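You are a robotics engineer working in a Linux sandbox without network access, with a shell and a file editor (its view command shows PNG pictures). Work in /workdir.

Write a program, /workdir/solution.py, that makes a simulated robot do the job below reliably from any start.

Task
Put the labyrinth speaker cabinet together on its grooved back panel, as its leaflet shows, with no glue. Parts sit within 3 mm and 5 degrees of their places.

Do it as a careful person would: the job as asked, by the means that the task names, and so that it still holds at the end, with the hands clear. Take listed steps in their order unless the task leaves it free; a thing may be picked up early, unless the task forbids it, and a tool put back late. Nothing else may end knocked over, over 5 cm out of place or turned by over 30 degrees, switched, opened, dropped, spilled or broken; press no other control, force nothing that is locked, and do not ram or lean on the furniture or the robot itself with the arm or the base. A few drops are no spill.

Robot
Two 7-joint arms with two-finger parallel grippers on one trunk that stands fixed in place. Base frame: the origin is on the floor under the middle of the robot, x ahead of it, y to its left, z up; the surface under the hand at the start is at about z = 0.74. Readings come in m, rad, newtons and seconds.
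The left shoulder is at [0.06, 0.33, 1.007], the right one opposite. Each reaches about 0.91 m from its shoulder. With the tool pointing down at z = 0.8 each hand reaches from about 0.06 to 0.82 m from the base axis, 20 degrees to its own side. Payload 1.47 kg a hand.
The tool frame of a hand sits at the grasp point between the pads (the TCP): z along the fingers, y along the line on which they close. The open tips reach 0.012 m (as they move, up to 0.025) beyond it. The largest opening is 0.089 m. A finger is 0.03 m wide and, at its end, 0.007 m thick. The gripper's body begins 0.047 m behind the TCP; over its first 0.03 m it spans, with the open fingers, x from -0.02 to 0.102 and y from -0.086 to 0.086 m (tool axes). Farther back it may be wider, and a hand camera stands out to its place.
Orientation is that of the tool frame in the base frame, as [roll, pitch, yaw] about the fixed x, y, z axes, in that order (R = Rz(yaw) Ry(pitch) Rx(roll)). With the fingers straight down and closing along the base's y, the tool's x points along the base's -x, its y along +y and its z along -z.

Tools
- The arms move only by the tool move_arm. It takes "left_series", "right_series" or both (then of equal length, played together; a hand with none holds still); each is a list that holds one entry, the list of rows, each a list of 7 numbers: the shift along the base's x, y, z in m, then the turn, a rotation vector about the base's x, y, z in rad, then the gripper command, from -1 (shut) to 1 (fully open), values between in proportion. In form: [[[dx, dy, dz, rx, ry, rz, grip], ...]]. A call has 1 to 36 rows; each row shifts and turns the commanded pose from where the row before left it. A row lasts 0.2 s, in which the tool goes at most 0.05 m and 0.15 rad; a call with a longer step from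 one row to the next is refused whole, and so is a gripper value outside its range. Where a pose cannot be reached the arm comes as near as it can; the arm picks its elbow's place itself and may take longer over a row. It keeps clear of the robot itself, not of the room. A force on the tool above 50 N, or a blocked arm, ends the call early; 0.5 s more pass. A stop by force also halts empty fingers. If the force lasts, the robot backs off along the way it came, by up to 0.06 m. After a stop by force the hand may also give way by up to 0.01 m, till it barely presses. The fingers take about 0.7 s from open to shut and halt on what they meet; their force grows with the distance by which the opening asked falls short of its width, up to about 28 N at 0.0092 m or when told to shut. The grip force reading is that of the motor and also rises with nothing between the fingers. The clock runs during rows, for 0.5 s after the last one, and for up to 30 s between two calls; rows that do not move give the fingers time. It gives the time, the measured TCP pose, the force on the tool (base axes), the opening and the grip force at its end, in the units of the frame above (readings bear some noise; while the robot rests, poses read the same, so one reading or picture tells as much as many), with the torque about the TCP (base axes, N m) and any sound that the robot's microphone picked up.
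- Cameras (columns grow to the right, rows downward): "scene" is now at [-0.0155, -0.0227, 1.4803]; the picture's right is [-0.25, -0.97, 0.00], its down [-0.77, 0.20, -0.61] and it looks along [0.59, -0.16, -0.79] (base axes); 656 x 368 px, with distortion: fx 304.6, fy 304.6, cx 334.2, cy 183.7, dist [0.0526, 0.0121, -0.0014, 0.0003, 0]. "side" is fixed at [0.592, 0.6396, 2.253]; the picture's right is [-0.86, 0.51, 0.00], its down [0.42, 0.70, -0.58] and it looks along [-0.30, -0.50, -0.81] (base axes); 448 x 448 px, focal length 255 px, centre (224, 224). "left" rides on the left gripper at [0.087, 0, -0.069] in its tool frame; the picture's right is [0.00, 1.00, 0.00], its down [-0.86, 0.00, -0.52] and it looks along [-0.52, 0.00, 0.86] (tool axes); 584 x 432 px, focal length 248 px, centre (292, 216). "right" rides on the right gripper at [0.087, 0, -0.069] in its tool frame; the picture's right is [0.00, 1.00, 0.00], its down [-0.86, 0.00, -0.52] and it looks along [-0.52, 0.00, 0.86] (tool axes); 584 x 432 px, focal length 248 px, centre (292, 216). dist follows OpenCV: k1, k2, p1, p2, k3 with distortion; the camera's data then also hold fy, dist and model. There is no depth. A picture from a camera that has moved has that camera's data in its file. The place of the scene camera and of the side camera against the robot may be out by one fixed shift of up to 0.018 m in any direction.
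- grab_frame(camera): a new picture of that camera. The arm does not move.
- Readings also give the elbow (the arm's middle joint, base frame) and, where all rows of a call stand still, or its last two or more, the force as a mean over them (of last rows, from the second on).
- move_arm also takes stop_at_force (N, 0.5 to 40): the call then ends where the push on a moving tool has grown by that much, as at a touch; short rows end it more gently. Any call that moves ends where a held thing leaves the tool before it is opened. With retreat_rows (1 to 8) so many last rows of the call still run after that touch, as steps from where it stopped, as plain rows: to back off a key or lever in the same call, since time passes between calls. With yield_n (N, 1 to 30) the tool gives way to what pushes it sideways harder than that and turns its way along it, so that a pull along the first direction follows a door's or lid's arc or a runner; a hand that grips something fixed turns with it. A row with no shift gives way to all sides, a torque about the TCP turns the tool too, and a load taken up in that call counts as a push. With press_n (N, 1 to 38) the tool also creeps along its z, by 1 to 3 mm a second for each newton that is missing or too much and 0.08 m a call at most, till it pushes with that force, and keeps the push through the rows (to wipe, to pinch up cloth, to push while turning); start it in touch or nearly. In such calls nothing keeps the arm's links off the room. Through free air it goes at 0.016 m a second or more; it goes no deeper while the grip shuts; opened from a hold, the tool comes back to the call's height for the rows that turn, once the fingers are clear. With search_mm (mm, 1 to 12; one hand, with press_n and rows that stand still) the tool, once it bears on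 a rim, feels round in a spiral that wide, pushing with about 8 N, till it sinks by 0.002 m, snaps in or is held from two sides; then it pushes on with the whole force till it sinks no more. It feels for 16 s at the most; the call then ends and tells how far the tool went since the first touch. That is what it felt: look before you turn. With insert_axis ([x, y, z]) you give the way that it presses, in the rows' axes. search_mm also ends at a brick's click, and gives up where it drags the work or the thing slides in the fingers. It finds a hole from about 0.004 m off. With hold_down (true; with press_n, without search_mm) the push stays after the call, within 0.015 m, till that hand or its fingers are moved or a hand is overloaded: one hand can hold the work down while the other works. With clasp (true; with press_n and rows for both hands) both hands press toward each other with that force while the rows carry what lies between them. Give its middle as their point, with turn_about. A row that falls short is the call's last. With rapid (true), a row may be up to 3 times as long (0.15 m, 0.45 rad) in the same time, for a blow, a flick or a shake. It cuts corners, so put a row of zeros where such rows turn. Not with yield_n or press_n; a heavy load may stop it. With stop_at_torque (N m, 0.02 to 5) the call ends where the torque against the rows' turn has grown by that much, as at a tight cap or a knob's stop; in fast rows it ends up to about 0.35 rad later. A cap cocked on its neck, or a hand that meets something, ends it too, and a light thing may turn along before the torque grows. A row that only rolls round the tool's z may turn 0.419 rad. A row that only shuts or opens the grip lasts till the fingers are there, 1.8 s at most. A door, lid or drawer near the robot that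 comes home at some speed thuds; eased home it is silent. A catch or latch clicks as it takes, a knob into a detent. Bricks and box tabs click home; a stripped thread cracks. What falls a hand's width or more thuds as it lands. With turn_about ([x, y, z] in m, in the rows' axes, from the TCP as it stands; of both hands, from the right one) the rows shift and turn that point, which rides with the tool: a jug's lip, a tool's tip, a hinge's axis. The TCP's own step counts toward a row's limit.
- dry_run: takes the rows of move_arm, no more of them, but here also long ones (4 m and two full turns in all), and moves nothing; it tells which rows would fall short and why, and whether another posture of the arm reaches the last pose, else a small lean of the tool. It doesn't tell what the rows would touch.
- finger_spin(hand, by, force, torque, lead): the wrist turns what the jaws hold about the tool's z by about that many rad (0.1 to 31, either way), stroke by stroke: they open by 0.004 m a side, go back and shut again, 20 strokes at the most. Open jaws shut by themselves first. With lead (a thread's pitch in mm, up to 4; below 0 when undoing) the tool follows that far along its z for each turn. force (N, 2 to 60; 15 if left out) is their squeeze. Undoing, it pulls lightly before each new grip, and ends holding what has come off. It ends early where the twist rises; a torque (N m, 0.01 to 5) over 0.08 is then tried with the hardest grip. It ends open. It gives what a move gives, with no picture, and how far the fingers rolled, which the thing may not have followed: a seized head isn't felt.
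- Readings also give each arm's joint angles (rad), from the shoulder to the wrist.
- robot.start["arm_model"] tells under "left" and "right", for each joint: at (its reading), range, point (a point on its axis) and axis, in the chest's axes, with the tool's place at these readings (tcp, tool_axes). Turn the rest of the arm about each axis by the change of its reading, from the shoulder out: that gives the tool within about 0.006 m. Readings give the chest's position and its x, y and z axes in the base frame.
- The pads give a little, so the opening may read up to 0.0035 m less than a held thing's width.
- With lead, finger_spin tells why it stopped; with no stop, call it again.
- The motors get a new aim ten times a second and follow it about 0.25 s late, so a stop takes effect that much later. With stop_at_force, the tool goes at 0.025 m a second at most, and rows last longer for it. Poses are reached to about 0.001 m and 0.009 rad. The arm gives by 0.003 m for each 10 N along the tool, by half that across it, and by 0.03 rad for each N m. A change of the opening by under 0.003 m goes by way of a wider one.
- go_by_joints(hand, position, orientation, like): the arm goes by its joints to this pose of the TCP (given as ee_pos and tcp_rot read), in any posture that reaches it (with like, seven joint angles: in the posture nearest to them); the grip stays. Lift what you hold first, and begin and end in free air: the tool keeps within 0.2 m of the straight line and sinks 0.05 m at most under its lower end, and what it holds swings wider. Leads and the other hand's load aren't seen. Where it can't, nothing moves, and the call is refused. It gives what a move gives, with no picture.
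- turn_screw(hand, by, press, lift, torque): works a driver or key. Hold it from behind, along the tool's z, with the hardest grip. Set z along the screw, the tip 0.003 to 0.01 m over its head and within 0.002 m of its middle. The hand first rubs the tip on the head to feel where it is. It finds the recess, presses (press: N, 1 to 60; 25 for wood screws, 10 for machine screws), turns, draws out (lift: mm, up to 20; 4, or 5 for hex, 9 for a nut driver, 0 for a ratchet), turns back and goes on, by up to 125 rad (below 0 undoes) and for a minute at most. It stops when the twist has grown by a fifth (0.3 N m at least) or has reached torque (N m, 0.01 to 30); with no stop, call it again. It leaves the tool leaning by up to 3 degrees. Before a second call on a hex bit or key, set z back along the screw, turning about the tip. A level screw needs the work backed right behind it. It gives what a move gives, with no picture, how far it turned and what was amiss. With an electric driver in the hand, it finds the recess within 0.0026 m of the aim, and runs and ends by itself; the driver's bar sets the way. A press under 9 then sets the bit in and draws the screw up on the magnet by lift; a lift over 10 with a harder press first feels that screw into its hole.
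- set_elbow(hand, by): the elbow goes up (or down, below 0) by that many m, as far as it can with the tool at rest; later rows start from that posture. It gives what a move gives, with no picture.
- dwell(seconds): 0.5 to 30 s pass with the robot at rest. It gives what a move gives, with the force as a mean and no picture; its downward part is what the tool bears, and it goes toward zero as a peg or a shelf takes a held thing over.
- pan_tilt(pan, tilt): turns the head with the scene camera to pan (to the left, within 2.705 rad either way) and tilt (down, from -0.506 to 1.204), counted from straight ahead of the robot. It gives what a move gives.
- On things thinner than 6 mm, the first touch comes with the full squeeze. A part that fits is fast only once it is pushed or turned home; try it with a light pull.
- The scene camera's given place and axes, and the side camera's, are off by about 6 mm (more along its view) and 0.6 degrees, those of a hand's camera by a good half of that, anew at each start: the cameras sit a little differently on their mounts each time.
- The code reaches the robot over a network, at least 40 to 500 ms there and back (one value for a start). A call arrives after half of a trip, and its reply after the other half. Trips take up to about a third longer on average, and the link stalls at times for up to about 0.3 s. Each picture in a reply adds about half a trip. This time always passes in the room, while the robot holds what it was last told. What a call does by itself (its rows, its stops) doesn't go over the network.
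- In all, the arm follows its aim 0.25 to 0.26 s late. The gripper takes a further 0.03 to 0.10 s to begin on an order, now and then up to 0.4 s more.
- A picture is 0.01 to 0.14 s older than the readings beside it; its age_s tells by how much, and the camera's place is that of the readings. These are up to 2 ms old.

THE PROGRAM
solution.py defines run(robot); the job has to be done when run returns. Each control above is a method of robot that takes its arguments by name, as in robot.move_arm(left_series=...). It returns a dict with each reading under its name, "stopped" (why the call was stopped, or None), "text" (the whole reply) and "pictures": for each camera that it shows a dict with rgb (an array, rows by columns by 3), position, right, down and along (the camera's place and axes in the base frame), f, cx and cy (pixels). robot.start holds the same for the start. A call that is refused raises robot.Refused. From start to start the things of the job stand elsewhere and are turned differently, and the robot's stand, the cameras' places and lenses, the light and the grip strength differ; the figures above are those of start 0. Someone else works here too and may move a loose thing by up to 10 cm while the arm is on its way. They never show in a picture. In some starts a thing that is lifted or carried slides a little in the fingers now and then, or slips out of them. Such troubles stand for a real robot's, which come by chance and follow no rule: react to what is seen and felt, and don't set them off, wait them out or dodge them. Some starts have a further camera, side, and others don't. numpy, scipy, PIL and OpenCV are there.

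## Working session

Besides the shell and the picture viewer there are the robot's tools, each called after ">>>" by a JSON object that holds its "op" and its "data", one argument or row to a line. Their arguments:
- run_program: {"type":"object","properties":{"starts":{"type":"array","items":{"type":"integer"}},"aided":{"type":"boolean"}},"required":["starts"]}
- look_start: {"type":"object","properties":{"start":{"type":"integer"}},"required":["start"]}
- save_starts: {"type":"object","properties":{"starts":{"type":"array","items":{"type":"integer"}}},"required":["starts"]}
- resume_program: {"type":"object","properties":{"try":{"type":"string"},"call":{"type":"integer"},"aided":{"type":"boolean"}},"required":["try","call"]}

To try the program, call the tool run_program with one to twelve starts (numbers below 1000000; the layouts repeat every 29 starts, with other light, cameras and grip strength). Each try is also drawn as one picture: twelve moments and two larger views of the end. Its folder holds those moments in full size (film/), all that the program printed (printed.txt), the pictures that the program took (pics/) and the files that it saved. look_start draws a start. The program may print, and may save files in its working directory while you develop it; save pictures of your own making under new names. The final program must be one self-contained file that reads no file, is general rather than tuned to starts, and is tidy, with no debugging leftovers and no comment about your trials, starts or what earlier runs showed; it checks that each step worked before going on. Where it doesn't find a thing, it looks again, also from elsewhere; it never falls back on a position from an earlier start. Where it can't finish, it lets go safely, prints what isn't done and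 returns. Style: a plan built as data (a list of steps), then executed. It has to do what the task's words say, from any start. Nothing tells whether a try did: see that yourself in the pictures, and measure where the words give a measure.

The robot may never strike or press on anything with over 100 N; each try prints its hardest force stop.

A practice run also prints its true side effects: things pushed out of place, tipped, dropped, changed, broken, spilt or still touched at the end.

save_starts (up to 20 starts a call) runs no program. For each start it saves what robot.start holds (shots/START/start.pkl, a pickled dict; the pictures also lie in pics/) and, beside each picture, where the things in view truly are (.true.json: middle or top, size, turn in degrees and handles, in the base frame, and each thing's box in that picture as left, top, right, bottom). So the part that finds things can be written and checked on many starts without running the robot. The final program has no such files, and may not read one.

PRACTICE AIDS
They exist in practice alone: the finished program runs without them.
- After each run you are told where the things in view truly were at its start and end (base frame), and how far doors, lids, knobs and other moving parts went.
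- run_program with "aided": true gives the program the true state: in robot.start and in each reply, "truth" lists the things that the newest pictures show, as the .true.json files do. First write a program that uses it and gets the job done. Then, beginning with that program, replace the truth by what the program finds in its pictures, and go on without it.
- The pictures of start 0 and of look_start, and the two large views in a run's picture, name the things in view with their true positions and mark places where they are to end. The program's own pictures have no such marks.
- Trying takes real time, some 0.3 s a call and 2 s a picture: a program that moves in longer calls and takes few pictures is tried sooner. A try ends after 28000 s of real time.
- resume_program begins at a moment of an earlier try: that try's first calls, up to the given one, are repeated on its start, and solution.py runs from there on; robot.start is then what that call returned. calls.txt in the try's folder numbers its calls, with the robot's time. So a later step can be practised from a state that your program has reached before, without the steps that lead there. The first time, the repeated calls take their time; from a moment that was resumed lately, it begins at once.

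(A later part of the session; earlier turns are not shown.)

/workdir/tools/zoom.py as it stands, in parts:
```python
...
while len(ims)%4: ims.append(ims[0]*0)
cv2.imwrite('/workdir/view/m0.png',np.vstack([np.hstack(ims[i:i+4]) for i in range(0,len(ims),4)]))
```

```bash
cd /workdir && cat src/c_vision.py; cat exp/trace.py | head -120
```

```text
# ---------------------------------------------------------------- cameras and edge fitting

CAMERA_MOUNT = pose((0.0867, 0, -0.0693), axes=spin((0, -31.12 * DEG, 0)) @ spin(UP * np.pi / 2))
# A finger from its tip back: half its width, its thickness, and from where to where behind the tip (mm).
FINGER = ((15, 7, 0, 10), (15, 12.5, 10, 40), (14, 19, 40, 51), (10, 24, 51, 57), (10, 49, 57, 90))


def finger_reach(opening):
    """How far the fingertips stand beyond the tool point."""
    return 0.0242 - (opening / 2 - 0.005) ** 2 / 0.125


def gripper_boxes(opening):
    """The gripper as (pose, half size) boxes in the tool frame."""
    half, tip = opening / 2 / MM, finger_reach(opening) / MM
    spans = [((-23, 23), (-52, 52), (-75, -47)), ((-48, 33), (-52, 52), (-170, -75)),
             ((60, 102), (-18, 18), (-100, -72))]
    for side in (1, -1):
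        for width, thickness, front, back in FINGER:
            spans.append(((-width, width), (side * half, side * (half + thickness)), (tip - back, tip - front)))
    return [(pose(np.mean(s, axis=1) * MM), np.ptp(s, axis=1) * MM / 2) for s in spans]


def first_hit(eye, rays, T, half):
    """The multiple of each ray at which it enters a box, or infinity."""
    start = apply(inverse(T), eye)
    step = rays @ T[:3, :3]
    step[np.abs(step) < 1e-9] = 1e-9
    a, b = (-half - start) / step, (half - start) / step
    enter, leave = np.minimum(a, b).max(-1), np.maximum(a, b).min(-1)
    return np.where((enter < leave) & (leave > 0), enter, np.inf)


class View:
    """A picture of a hand's camera, with the state of both hands when it was taken."""

    def __init__(self, arm, picture, arms):
        self.arm = arm
        self.image = np.asarray(picture['rgb'], np.float32)
        self.shade = np.log(cv2.GaussianBlur(self.image, (0, 0), 0.7) + 6)
        self.warmth = self.shade[..., 0] - self.shade[..., 2]
        self.focal = picture['f']
        self.centre = np.array([picture['cx'], picture['cy']]) - 0.5
        self.tools = {a.name: a.T.copy() for a in arms}
        given = np.stack([picture['right'], picture['down'], picture['along']], 1)
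        self.tools[arm.name][:3, :3] = spin(turn_of(given)) @ CAMERA_MOUNT[:3, :3].T
        self.hands = [(self.tools[a.name] @ T, half + 1.5 * MM)
                      for a in arms for T, half in gripper_boxes(a.opening)
                      if a is not arm or T[0, 3] < 0.05]

    @property
    def camera(self):
        return self.tools[self.arm.name] @ self.arm.mount

    def project(self, points):
        q = apply(inverse(self.camera), points)
        return q[..., :2] / np.maximum(q[..., 2:], 1e-3) * self.focal + self.centre

    def in_frame(self, pixels, margin=4):
        return ((pixels[..., 0] > margin) & (pixels[..., 0] < self.image.shape[1] - 1 - margin)
                & (pixels[..., 1] > margin) & (pixels[..., 1] < self.image.shape[0] - 55))

    def sample(self, pixels, image=None):
        pixels = pixels.astype(np.float32)
        return cv2.remap(self.image if image is None else image, pixels[..., 0], pixels[..., 1],
                         cv2.INTER_CUBIC, borderMode=cv2.BORDER_REPLICATE)

    def hides(self, points, body, others):
        """Tells for each point of the body whether a hand or another body lies before it."""
        eye = self.camera[:3, 3]
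        boxes = self.hands + [(b.where(self.tools), b.shape.half + 0.5 * MM) for b in others if b is not body]
        nearest = np.min([first_hit(eye, points - eye, T, half) for T, half in boxes], axis=0)
        return nearest < 1 - 1.5 * MM / np.linalg.norm(points - eye, axis=1)

    def visible_edges(self, body, others):
        """The body's edge samples that show: body points, pixels, normals and brightness flags."""
        T = body.where(self.tools)
        eye = self.camera[:3, 3]
        rows = body.shape.edges(apply(inverse(T), eye))
        points, first, second = apply(T, rows[:, :3]), rows[:, 6:9] @ T[:3, :3].T, rows[:, 9:12] @ T[:3, :3].T
        pixels = self.project(points)
        along = unit(self.project(points + rows[:, 3:6] @ T[:3, :3].T * 1e-4) - pixels)
        normals = np.stack([along[:, 1], -along[:, 0]], 1)
        sight = eye - points
        scale = self.focal / (sight ** 2).sum(1)
        widths = [(face * sight).sum(1) * scale * rows[:, column]
                  for face, column in ((first, 12), (second, 13))]
        sliver = ((widths[0] > 0.6) & (widths[0] < 2.5)) | ((widths[1] > 0.6) & (widths[1] < 2.5))
        keep = (np.maximum(*widths) > 2.5) & ~sliver & self.in_frame(pixels)
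        keep &= (widths[0] > 0) | (rows[:, 14] == 0)
        keep[keep] = ~self.hides(points[keep], body, others)
        return rows[keep, :3], pixels[keep], normals[keep], rows[keep, 14] > 0

    def hole_darkness(self, wall, T, others):
        """Above zero as far as a long wall's holes show near where the pose T has them, below as far as they do not."""
        total = 0.0
        for x in (-85, 85):
            points = apply(T, grid(np.arange(x - 20, x + 21, 2), [0], [30]) * MM)
            pixels, facing = self.project(points), unit(self.camera[:3, 3] - points[10]) @ T[:3, 2]
            shows = self.in_frame(pixels) & ~self.hides(points, wall, others)
            if facing > 0.2 and shows[6:15].all():
                shade = self.sample(pixels[None], self.shade)[0].mean(1)
                dips = (np.minimum(shade[:-8], shade[8:]) - shade[4:-4])[shows[:-8] & shows[8:]]
                total += facing * (min(dips.max(), 0.5) - 0.2)
        return total

    def edge_profiles(self, pixels, normals, bright, reach):
        """Edge strength across each edge sample, at the returned offsets in pixels."""
        step = 0.25 if reach < 3 else 0.5
        offsets = np.arange(-reach - 2, reach + 2.01, step)
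        line = pixels[:, None] + normals[:, None] * offsets[None, :, None]
        along = np.stack([-normals[:, 1], normals[:, 0]], 1)[:, None]
        colours = sum(self.sample(line + along * k) for k in (-1, 0, 1)) / 3
        slope = gaussian_filter1d(colours, 0.65 / step, axis=1, order=1) / step
        strength = np.sqrt((slope ** 2).mean(2))
        strength[bright[:, None] & (slope[..., :2].mean(2) < 0)] = 0
        level = colours.mean(2).mean(1, keepdims=True)
        return offsets, strength / (1.5 + 0.02 * level)

    def find_edges(self, pixels, normals, bright, reach):
        """For each edge sample, the offset of the best edge within reach, and whether there is one."""
        offsets, strength = self.edge_profiles(pixels, normals, bright, reach)
        left, middle, right = strength[:, :-2], strength[:, 1:-1], strength[:, 2:]
        peak = (middle >= left) & (middle > right) & (middle > 1) & (np.abs(offsets[1:-1]) <= reach)
        merit = peak * np.sqrt(middle) * np.exp(-0.5 * (offsets[1:-1] / reach) ** 2)
        pick = np.arange(len(merit)), merit.argmax(1)
        a, b, c = left[pick], middle[pick], right[pick]
        fine = 0.5 * (a - c) / np.minimum(a - 2 * b + c, -1e-6) * (offsets[1] - offsets[0])
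        return offsets[1:-1][pick[1]] + fine, merit[pick] > 0


@dataclass
class Fit:
    """Of count edge samples, the share that lies on an edge, and the same weighed by how well."""
    count: int
    support: float = 0.0
    merit: float = 0.0


def fit(body, views, others, play=ON_TABLE, reaches=(6, 4, 3, 2, 1.5, 1.5), calibrate=()):
    """Moves the body with all that it carries till its edges lie on those in the pictures. Its
    play is given in its carrier's axes. The cameras of the arms in calibrate are adjusted too."""
    start = body.T.copy()
    pieces = [body] + [other for other in others if other.carrier is body]
    size = 6 + 6 * len(calibrate)
    prior = np.diag(np.concatenate([play] + [MOUNT_PLAY] * len(calibrate)) ** -2.0)
    axes = np.kron(np.eye(2), start[:3, :3])
    prior[:6, :6] = axes.T @ prior[:6, :6] @ axes
    for reach in reaches:
        slopes, misses, total = [], [], 0
        for view, piece in [(v, p) for v in views for p in pieces]:
            points, pixels, normals, bright = view.visible_edges(piece, others)
            total += len(points)
            if not len(points):
                continue
            offsets, found = view.find_edges(pixels, normals, bright, reach)
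            points, normals = points[found] if piece is body else apply(piece.T, points[found]), normals[found]
            relative = inverse(view.camera) @ body.where(view.tools)
            q = apply(relative, points)
            pull = np.c_[normals, -(normals * q[:, :2]).sum(1) / q[:, 2]] * view.focal / q[:, 2:]
            local = pull @ relative[:3, :3]
            slope = np.zeros((len(points), size))
            slope[:, :6] = np.c_[local, np.cross(points, local)]
            if view.arm in calibrate:
                first = 6 + 6 * calibrate.index(view.arm)
                slope[:, first:first + 6] = -np.c_[pull, np.cross(q, pull)]
            slopes.append(slope)
            misses.append(offsets[found])
        if sum(map(len, misses)) < 6:
            return Fit(total)
        slope, miss = np.vstack(slopes), np.concatenate(misses)
        moved = [inverse(start) @ body.T] + [inverse(CAMERA_MOUNT) @ arm.mount for arm in calibrate]
        moved = np.concatenate([np.r_[T[:3, 3], turn_of(T)] for T in moved])
        step = np.zeros(size)
        for scale in np.geomspace(reach / 2, max(reach / 6, 0.3), 6):
            weight = 1 / (1 + ((miss - slope @ step) / scale) ** 2)
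            normal = slope.T @ (slope * weight[:, None]) + prior
            step = np.linalg.solve(normal, slope.T @ (miss * weight) - prior @ moved)
        body.T = body.T @ twist(step[:6])
        for i, arm in enumerate(calibrate):
            arm.mount = arm.mount @ twist(step[6 + 6 * i:12 + 6 * i])
    miss = np.abs(miss - slope @ step)
    return Fit(total, np.sum(miss < 0.8) / total, np.sum(np.exp(-2 * miss ** 2)) / total)


# ================= development tracing (not part of the final program)
import sys, time, pickle, traceback, os, json, warnings; warnings.simplefilter("ignore")
sys.path.insert(0, '/workdir/tools')
from dev import draw
np.set_printoptions(suppress=True, precision=1, linewidth=220)
LOG = open('log.txt', 'w', buffering=1)
STATE = dict(calls=0, t=0.0, pic=0, bench=None, t0=time.time())
SHAPES = {s.name: s for s in (PANEL, BAFFLE, DIVIDER, SHORT_WALL, LONG_WALL, DAMPER, DOWEL, BLOCK, RACK, REST, MOUTH)}


def log(*a):
    print(f"[{STATE['calls']:4d} {STATE['t']:5.0f}s {time.time() - STATE['t0']:4.0f}r]", *a, file=LOG)


def fmt(T):
    return f"{T[:3, 3] * 1000} {Rotation.from_matrix(T[:3, :3]).as_euler('xyz', degrees=True)}"


class Proxy:
    def __init__(self, robot):
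        self._r = robot; self.start = robot.start; self.Refused = robot.Refused

    def __getattr__(self, name):
        def call(**k):
            STATE['calls'] += 1
            try: r = getattr(self._r, name)(**k)
            except self.Refused as e:
                STATE['calls'] -= 1; log('   REFUSED', name, str(e)[:250]); raise
            STATE['t'] = r.get('time_s', STATE['t'])
            if name == 'dry_run':
                if 'fall short' in r['text']: log('   dry:', r['text'][:260].replace('\n', ' '))
            elif name != 'grab_frame':
                extra = [l[:150] for l in r['text'].split('\n') if not l.startswith(('left_', 'right_', 'time_s', 'chest', 'head', 'left joints', 'right joints'))]
                opts = {a: b for a, b in k.items() if a in ('press_n', 'stop_at_force', 'search_mm')}
                hand = k.get('hand') or ('left' if 'left_series' in k else 'right')
                if extra or name == 'go_by_joints' or 'press_n' in k:
                    b = STATE['bench']; arm = b.arms[hand == 'right']; b.report(r)
                    rel = fmt(inverse(STATE['fitting'].seat()) @ arm.load.where()) if arm.load and STATE.get('fitting') else fmt(arm.T)
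                    log('   ', name, hand, opts, rel, 'F', arm.force, 'op', round(arm.opening * 1e3, 1), [e[:70] for e in extra], arm.joints if name != 'move_arm' else '')
            if 'truth' in r: STATE['truth'] = r['truth']
            return r
        return call


def dump_state(b):
    def ref(c): return None if c is None else c.name if isinstance(c, Arm) else b.bodies.index(c) if c in b.bodies else None
    return dict(bodies=[(x.shape.name, x.T.copy(), ref(x.carrier)) for x in b.bodies], clutter=None if b.clutter is None else b.clutter.depth,
                arms={a.name: dict(mount=a.mount.copy(), cast=a.cast, T=a.T.copy(), opening=a.opening, grip=a.grip, joints=a.joints) for a in b.arms})


def load_state(b, d):
    b.bodies = [Body(SHAPES[n], T) for n, T, _ in d['bodies']]
    for x, (_, _, c) in zip(b.bodies, d['bodies']):
        x.carrier = None if c is None else b.arms[c == 'right'] if isinstance(c, str) else b.bodies[c]
    b.missing = []
    for x in b.bodies:
        if x.carrier and x.carrier.shape is PANEL: x.play = Dropping.play if x.shape is DAMPER else SEATED
        elif x.carrier and x.shape is DOWEL: x.play = SEATED
    b.panel = next((x for x in b.bodies if x.shape is PANEL), None)
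    if d['clutter'] is not None:
        b.clutter = Clutter.__new__(Clutter); b.clutter.depth = d['clutter']
    for a in b.arms:
        e = d['arms'][a.name]; a.mount, a.cast, a.grip = e['mount'], e['cast'], e['grip']


def wrap_method(cls, name, before=None, after=None):
    f = getattr(cls, name)
    def g(self, *a, **k):
        if before: before(self, *a, **k)
        r = f(self, *a, **k)
        if after: after(self, r, *a, **k)
        return r
    setattr(cls, name, g)


def _pic(self, view, arm):
    STATE['pic'] += 1; view.n = STATE['pic']
    os.makedirs('v', exist_ok=True)
    d = dump_state(self); d['clutter'] = None
    d.update(arm=arm.name, tools=view.tools, f=view.focal, centre=view.centre, calls=STATE['calls'], truth=STATE.get('truth'))
    pickle.dump(d, open(f'v/{view.n:03d}.pkl', 'wb'))
    cv2.imwrite(f'v/{view.n:03d}.png', view.image.astype(np.uint8)[..., ::-1])


_fit = fit
def fit(body, views, others, play=ON_TABLE, reaches=(6, 4, 3, 2, 1.5, 1.5), calibrate=()):
    before = body.T.copy()
    r = _fit(body, views, others, play, reaches, calibrate)
    s, t = gap(before, body.T)
    if len(reaches) > 1 and not STATE.get('quiet'):
        log(f'  fit {body.shape.name} v{[v.n for v in views]} r{reaches[0]} sup {r.support:.2f}/{r.count} moved {s * 1000} {t / DEG}', '' if body.carrier else '-> ' + fmt(body.T))
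    return r


wrap_method(Bench, '__init__', after=lambda self, r, *a: STATE.update(bench=self))
wrap_method(Bench, 'picture', after=_pic)
wrap_method(Bench, 'calibrate', after=lambda self, r: [log('  mount', a.name, fmt(inverse(CAMERA_MOUNT) @ a.mount)) for a in self.arms])
wrap_method(Bench, 'pick', before=lambda self, p, arm, g, s: log(f' pick {p.shape.name} {arm.name} at', fmt(p.where()), 'grasp', fmt(g.T), 'spare', round(float(arm.spare_reach(p.where() @ s @ g.T)), 3), 'wrist', round(float(arm.wrist_angle(p.where() @ s @ g.T)), 2)))
wrap_method(Bench, 'close_on', after=lambda self, r, arm, p, g: log('  holds', round(arm.opening * 1e3, 1), 'F', arm.force, 'q', arm.joints))
wrap_method(Planner, 'choose_move', after=lambda self, r: log(' move', r[0], r[2] if r[0] == 'enter' else fmt(r[2]) if r[0] == 'set down' else fmt(r[2][1]), 'value', round(float(self.value[self.part.carrier][-1]), 1)))
wrap_method(Fitting, '__init__', after=lambda self, r, *a: STATE.update(fitting=self))
for _c in (Dropping, Tilting, Righting):
    wrap_method(_c, 'put', after=lambda self, r, e: log('  leave', fmt(self.offset()), 'q', self.arm.joints))
for _c in (Fitting, Pegging, Capping):
    wrap_method(_c, 'check', after=lambda self, r: log('  SEATED', fmt(inverse(self.step.seat) @ self.part.T)))
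wrap_method(Pegging, 'descend', after=lambda self, r, T: log('  dowel in hand', fmt(self.part.T), 'hole', (self.place - self.step.seat)[:2, 3] * 1e3))

def nearest_truth(p):
    key = p.shape.name.split()[0]
    ts = STATE.get('truth') or []
    ts = ts.get('things', []) if isinstance(ts, dict) else ts
    ts = [t for t in ts if key in t['name'] and 'block' not in t['name']]
    if not ts: return ''
    t = min(ts, key=lambda t: np.linalg.norm(t['centre'] - p.where()[:3, 3]))
    return f"TRUE {np.array(t['centre']) * 1e3} yaw {t.get('yaw')} tilt {t.get('tilt')}"


def quietly(name, after):
```

```bash
cd /workdir && cat src/b_shapes.py
```

```text
# ---------------------------------------------------------------- the kit's shapes

AXES = np.eye(3)
WOOD, BLUE = 1, -1


def grid(*ranges):
    return np.stack(np.meshgrid(*ranges, indexing='ij'), -1).reshape(-1, len(ranges))


def rectangle(x, y):
    return [(-x, -y), (x, -y), (x, y), (-x, y)]


def box_distance(points, T, half):
    """The distance of points from a box, below zero inside it."""
    beyond = np.abs(apply(inverse(T), points)) - half
    return np.linalg.norm(np.maximum(beyond, 0), axis=-1) + np.minimum(beyond.max(-1), 0)


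def box_skin(half, spacing):
    """Points all over the surface of a box."""
    points = grid(*[np.linspace(-h, h, int(np.ceil(2 * h / spacing)) + 1) for h in half])
    return points[(np.abs(points) > half - 1e-6).any(1)]


class Shape:
    """A box with sampled edges. A sample holds a point, a tangent, the normals of the two faces
    that meet there, their widths, and a flag that says that the first face is the brighter one."""

    def __init__(self, name, size_mm, tint=WOOD):
        self.name, self.tint = name, tint
        self.half = np.array(size_mm) * MM / 2
        self.corners = grid(*[(-1, 1)] * 3) * self.half
        self.core = grid(*[np.linspace(2 * MM - h, h - 2 * MM, 1 + int(h > 8 * MM) + int(h / 0.02))
                           if h > 8 * MM else [0] for h in self.half])
        self.skin = box_skin(self.half, 8 * MM)
        self.rows = np.zeros((0, 15))

    def add(self, *row):
        self.rows = np.vstack([self.rows, np.hstack(row)])

    def edge(self, a, b, first, second, first_width, second_width, bright=False):
        length = np.linalg.norm(b - a)
        count = int(max(length / (3 * MM), min(length / (1.2 * MM), 7), 1))
        margin = min(1.5 * MM, length / 2)
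        for along in np.linspace(margin, length - margin, count):
            self.add(a + unit(b - a) * along, np.cross(first, second), first, second,
                     first_width, second_width, bright)

    def rim(self, points_mm, depth=1.0, bright=False, closed=True):
        """Adds a line of edges of the top face, which lies to the left of it."""
        points = [np.array([x * MM, y * MM, self.half[2]]) for x, y in points_mm]
        for a, b in zip(points, points[1:] + points[:closed]):
            self.edge(a, b, UP, np.cross(unit(b - a), UP), 1.0, depth, bright)
        return self

    def hole(self, x, y, radius):
        for angle in np.linspace(0, 2 * np.pi, int(max(16, 2.5 * radius)), endpoint=False):
            out = spin(UP * angle)[:, 0]
            point = np.array([x * MM, y * MM, self.half[2]]) + out * radius * MM
            self.add(point, np.cross(out, UP), UP, -out, 1.0, 1.0, True)
        return self

    def box_edges(self, bevel=0.0):
        for i, j, k in ((2, 0, 1), (2, 1, 0), (0, 1, 2)):
            for si, sj in grid((1, -1), (1, -1)):
                middle = (AXES[i] * si + AXES[j] * sj) * (self.half - bevel * MM)
                reach = AXES[k] * self.half[k]
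                self.edge(middle - reach, middle + reach, AXES[i] * si, AXES[j] * sj,
                          2 * self.half[j], 2 * self.half[i])
        return self

    def edges(self, eye):
        return self.rows

    def depth_below(self, T):
        """How far the shape reaches below its middle at this pose."""
        return np.abs(T[..., 2, :3]) @ self.half

    def laid_flat(self, T):
        """The nearest axes with which the shape stands on a face."""
        k = np.abs(T[2, :3]).argmax()
        return Rotation.align_vectors([UP * np.sign(T[2, k])], [T[:3, k]])[0].as_matrix() @ T[:3, :3]


class Rod(Shape):
    """A round rod along z, whose outline depends on where it is seen from."""

    def edges(self, eye):
        radius, end = self.half[0], self.half[2]
        facing = np.arctan2(eye[1], eye[0])
        aside = np.arccos(min(radius / np.hypot(eye[0], eye[1]), 1.0))
        rest = np.r_[unit(eye), unit(eye), 1.0, 1.0, 0]
        rows = []
        for side in (1, -1):
            out = spin(UP * (facing + side * aside))[:, 0]
            for z in np.linspace(2 * MM - end, end - 2 * MM, 20):
                rows.append(np.r_[out * radius + UP * z, UP, rest])
            for angle in facing + np.pi * (side * eye[2] > end) + np.linspace(-0.9, 0.9, 9):
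                out = spin(UP * angle)[:, 0]
                rows.append(np.r_[out * radius + UP * side * end, np.cross(UP, out), rest])
        return np.array(rows)

    def depth_below(self, T):
        upright = np.abs(T[..., 2, 2])
        return upright * self.half[2] + np.sqrt(np.maximum(1 - upright ** 2, 0)) * self.half[0]


class Cushion(Shape):
    """A box with rounded edges, of which only the outline is sharp."""
    rounding = 2.5 * MM

    def edges(self, eye):
        points, tangents, first, second = np.split(self.rows[:, :12], 4, axis=1)
        inner = points - (first + second) * self.rounding
        sight = unit(eye - inner)
        out = unit(np.cross(tangents, sight))
        out *= np.sign((out * (first + second)).sum(1, keepdims=True))
        keep = (first * sight).sum(1) * (second * sight).sum(1) < 0
        keep &= (np.abs(inner) <= self.half - self.rounding + 1e-6).all(1)
        rest = np.tile([1.0, 1.0, 0], (len(points), 1))
        return np.hstack([inner + out * self.rounding, tangents, sight, sight, rest])[keep]


def make_panel():
    x, y, w, e = 102.8, 62.8, 4.7, 25.4
    land = [(-x, -y), (-38 - w, -y), (-38 - w, e), (-38 + w, e), (-38 + w, -y),
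            (62 - w, -y), (62 - w, e), (62 + w, e), (62 + w, -y), (x, -y), (x, y),
            (12 + w, y), (12 + w, -e), (12 - w, -e), (12 - w, y), (-x, y)]
    shape = Shape('back panel', (240, 160, 15)).rim(rectangle(120, 80), 15 * MM, True)
    return shape.rim(rectangle(115.2, 75.2)[::-1], bright=True).rim(land, bright=True)


def make_baffle():
    shape = Shape('baffle', (240, 160, 12)).rim(rectangle(120, 80), 12 * MM).hole(-72.3, 0, 26.5)
    for ends in (((71.3, -42), (71.3, 42)), ((77, 47.3), (93, 47.3)),
                 ((98.7, 42), (98.7, -42)), ((93, -47.3), (77, -47.3))):
        shape.rim(ends, bright=True, closed=False)
    for x, y in rectangle(85, 69):
        shape.hole(x, y, 3.3)
    shape.core = shape.core[(np.abs(shape.core[:, 0]) < 0.04) | (np.abs(shape.core[:, 0]) > 0.105)
                            | (np.abs(shape.core[:, 1]) > 0.055)]
    return shape


def composite(base, riders):
    """One shape for a base with things on it, made of the upward edges of them all."""
    shape = Shape(base.name, 2 * base.half / MM)
    pieces = [(base, np.eye(4))] + riders
    shape.core = np.vstack([apply(T, piece.core) for piece, T in pieces])
    for piece, T in pieces:
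        directions = piece.rows[:, 3:12].reshape(-1, 3) @ T[:3, :3].T
        rows = np.hstack([apply(T, piece.rows[:, :3]), directions.reshape(-1, 9), piece.rows[:, 12:]])
        keep = np.maximum(rows[:, 8], rows[:, 11]) > 0.7
        for other, S in riders:
            keep &= box_distance(rows[:, :3] + UP * 5 * MM, S, other.half) > 2 * MM
        shape.rows = np.vstack([shape.rows, rows[keep]])
    return shape


PANEL = make_panel()
BAFFLE = make_baffle()
DIVIDER = Shape('divider', (88, 9, 60)).box_edges(0.25)
SHORT_WALL = Shape('short wall', (125, 12, 60)).box_edges(0.2)
LONG_WALL = Shape('long wall', (230, 12, 60)).box_edges().hole(-85, 0, 3.2).hole(85, 0, 3.2)
DAMPER = Cushion('damper', (39, 46, 46), BLUE).box_edges()
DOWEL = Rod('dowel', (6, 6, 30)).box_edges()
BLOCK = Shape('dowel block', (150, 40, 20)).box_edges()
RACK = Shape('rack', (80, 280, 20)).box_edges()
REST = Shape('baffle rest', (120, 100, 28)).box_edges()
MOUTH = Shape('dowel hole', (44, 12, 60)).hole(0, 0, 3.2)
MOUTH.rim([(-22, -6), (22, -6)], 0.06, closed=False).rim([(22, 6), (-22, 6)], 0.06, closed=False)
CABINET = Shape('cabinet', (230, 150, 160))
CLEARING = Shape('clearing', (110, 110, 200))

BOARDS = (DIVIDER, SHORT_WALL, LONG_WALL)
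GROOVE_DEPTH, BOARD_HEIGHT = 6 * MM, 31.5 * MM
IN_RACK = [(board, pose((0, 0.04 * (slot - 3), 0.028)))
           for slot, board in enumerate([DIVIDER] * 3 + [SHORT_WALL] * 2 + [LONG_WALL] * 2)]
IN_BLOCK = [(DOWEL, pose((0.036 * (hole - 1.5), 0, 0.014))) for hole in range(4)]
UNDER_BAFFLE = pose((-0.005, 0, -0.02))


# How far a thing may be from where it is thought to be: three shifts and three turns.
ON_TABLE = (0.01, 0.01, 1e-6, 1e-6, 1e-6, 0.1)
IN_HAND = np.array([0.002, 0.0002, 0.0001, 0.003, 0.04, 0.003])
SEATED = np.array([0.0004, 0.0004, 0.0001, 0.004, 0.004, 0.004])
ON_RIM = (0.002, 0.002, 0.0003, 0.004, 0.004, 0.006)
MOUTH_PLAY = (0.001, 0.002, 1e-6, 1e-6, 1e-6, 0.003)
FREE = (0.004, 0.004, 0.004, 0.06, 0.06, 0.06)
MOUNT_PLAY = (0.004, 0.004, 0.006, 0.007, 0.007, 0.007)


@dataclass(eq=False)
class Body:
    """A thing at the pose T, which is relative to its carrier: a hand, another body or nothing.
    Sightings are the views in which a fallen part was found."""
    shape: Shape
    T: np.ndarray
    carrier: object = None
    play: tuple = ON_TABLE
    sightings: tuple = ()

    def where(self, tools=None):
        return self.T if self.carrier is None else self.carrier.where(tools) @ self.T

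    def in_hand(self):
        return self.carrier.in_hand() if isinstance(self.carrier, Body) else self.carrier is not None

    def distance_from(self, other):
        return box_distance(apply(self.where(), self.shape.skin), other.where(), other.shape.half).min()

    def pass_to(self, carrier):
        T = self.where()
        self.carrier, self.T = carrier, T if carrier is None else inverse(carrier.where()) @ T
```

```bash
cd /workdir && cat > tools/pm.py <<'E'
"""pm.py run first last [cols]: montage of a clean run's pictures by index"""
import sys, glob, cv2, numpy as np
run,a,b=sys.argv[1],int(sys.argv[2]),int(sys.argv[3]); cols=int(sys.argv[4]) if len(sys.argv)>4 else 5
fs=sorted(glob.glob(f'/workdir/runs/{run}/pics/*.png'),key=lambda f:int(f.split('/')[-1].split('_')[0]))[4:]
ims=[]; w=1600//cols
for i in range(a,min(b+1,len(fs)+1)):
    im=cv2.resize(cv2.imread(fs[i-1]),(w,w*432//584),interpolation=cv2.INTER_AREA)
    cv2.putText(im,f'{i} {fs[i-1].split("/")[-1][:-4]}',(3,16),0,.5,(0,255,255),1); ims.append(im)
while len(ims)%cols: ims.append(ims[0]*0)
cv2.imwrite('/workdir/view/m0.png',np.vstack([np.hstack(ims[i:i+cols]) for i in range(0,len(ims),cols)]))
print(len(fs))
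E
python tools/pm.py 049_start339 35 64
```

```text
136
```

View /workdir/view/m0.png

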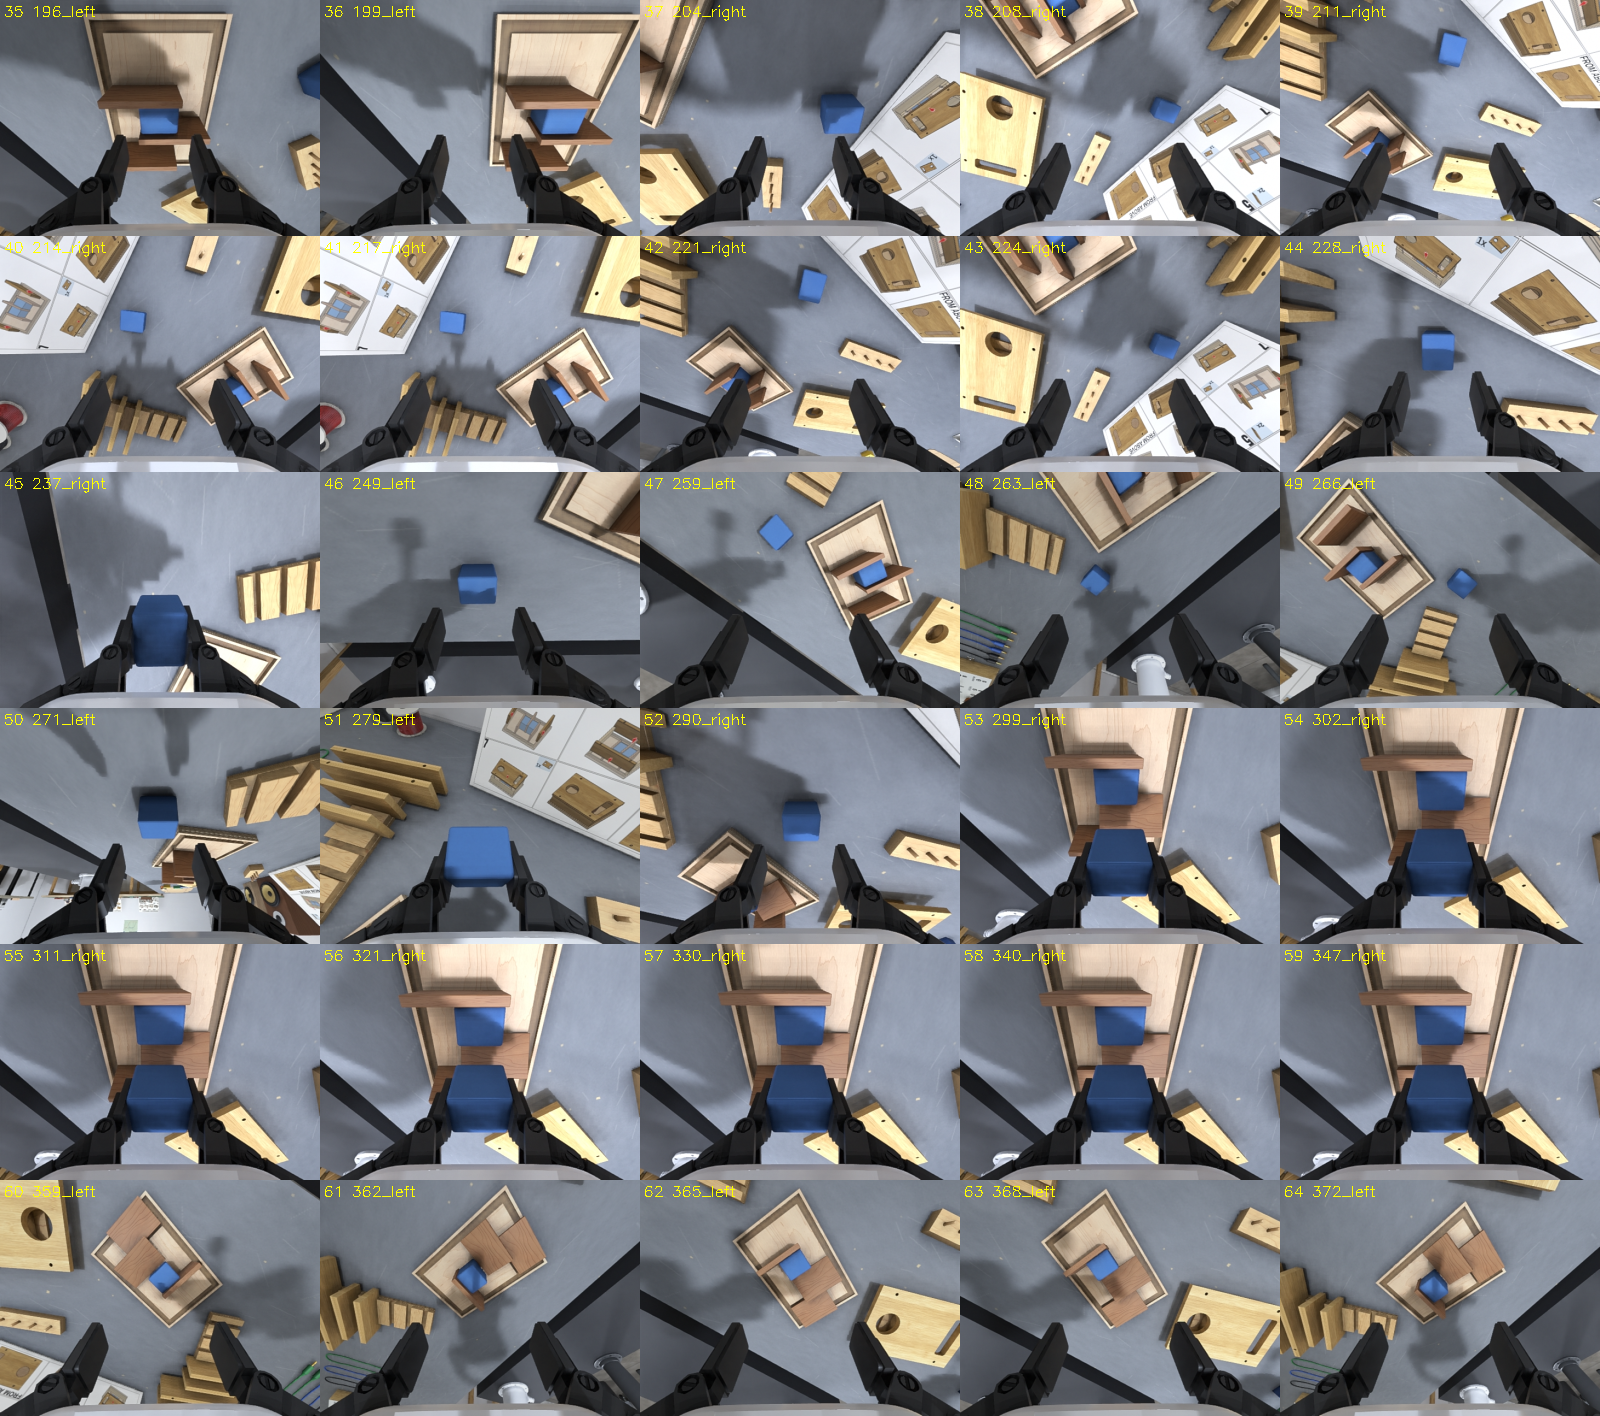

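```bash
cd /workdir && python tools/pm.py 049_start339 49 52 2; cd runs/049_start339; for f in 271_left 279_left 290_right; do cat pics/$f.json; echo; done; awk '$1>=235 && $1<=272' calls.txt | tr '\n' ';'; ls film
```

```text
136
{"position": [0.4267, 0.2798, 0.8556], "right": [0.9931, -0.1174, -0.0031], "down": [-0.0564, -0.4994, 0.8645], "along": [-0.103, -0.8584, -0.5025], "f": 247.7, "cx": 292.0, "cy": 216.0, "age_s": 0.038}
{"position": [0.6328, -0.0744, 0.9658], "right": [0.4939, -0.8696, 0.0006], "down": [-0.7598, -0.4318, -0.4861], "along": [0.423, 0.2395, -0.874], "f": 247.7, "cx": 292.0, "cy": 216.0, "age_s": 0.048}
{"position": [0.7354, -0.014, 0.9196], "right": [0.5006, -0.8657, 0.0016], "down": [-0.7408, -0.4275, 0.5182], "along": [-0.4478, -0.2606, -0.8552], "f": 247.7, "cx": 292.0, "cy": 216.0, "age_s": 0.047}
235 421.6 s move_arm;236 421.7 s grab_frame;237 422.9 s move_arm;238 425.6 s move_arm;239 426.5 s move_arm;240 427.9 s move_arm;241 429.6 s move_arm;242 434.1 s dry_run;243 439.8 s move_arm;244 439.9 s grab_frame;245 442.0 s move_arm;246 443.9 s move_arm;247 445.8 s move_arm;248 447.2 s move_arm;249 448.9 s move_arm;250 449.3 s dry_run;251 455.2 s move_arm;252 455.3 s dry_run;253 460.2 s move_arm;254 460.5 s grab_frame;255 461.8 s move_arm;256 464.5 s move_arm;257 465.3 s move_arm;258 466.8 s move_arm;259 468.4 s move_arm;260 468.6 s dry_run;261 472.1 s move_arm;262 472.2 s grab_frame;263 474.1 s move_arm;264 475.8 s move_arm;265 476.0 s grab_frame;266 478.1 s move_arm;267 479.1 s move_arm;268 480.3 s move_arm;269 481.4 s move_arm;270 482.5 s move_arm;271 485.1 s move_arm;272 487.7 s move_arm;00_0s.png
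01_46s.png
02_84s.png
03_181s.png
04_258s.png
05_357s.png
06_493s.png
07_684s.png
08_898s.png
09_1106s.png
10_1292s.png
11_1467s.png
```

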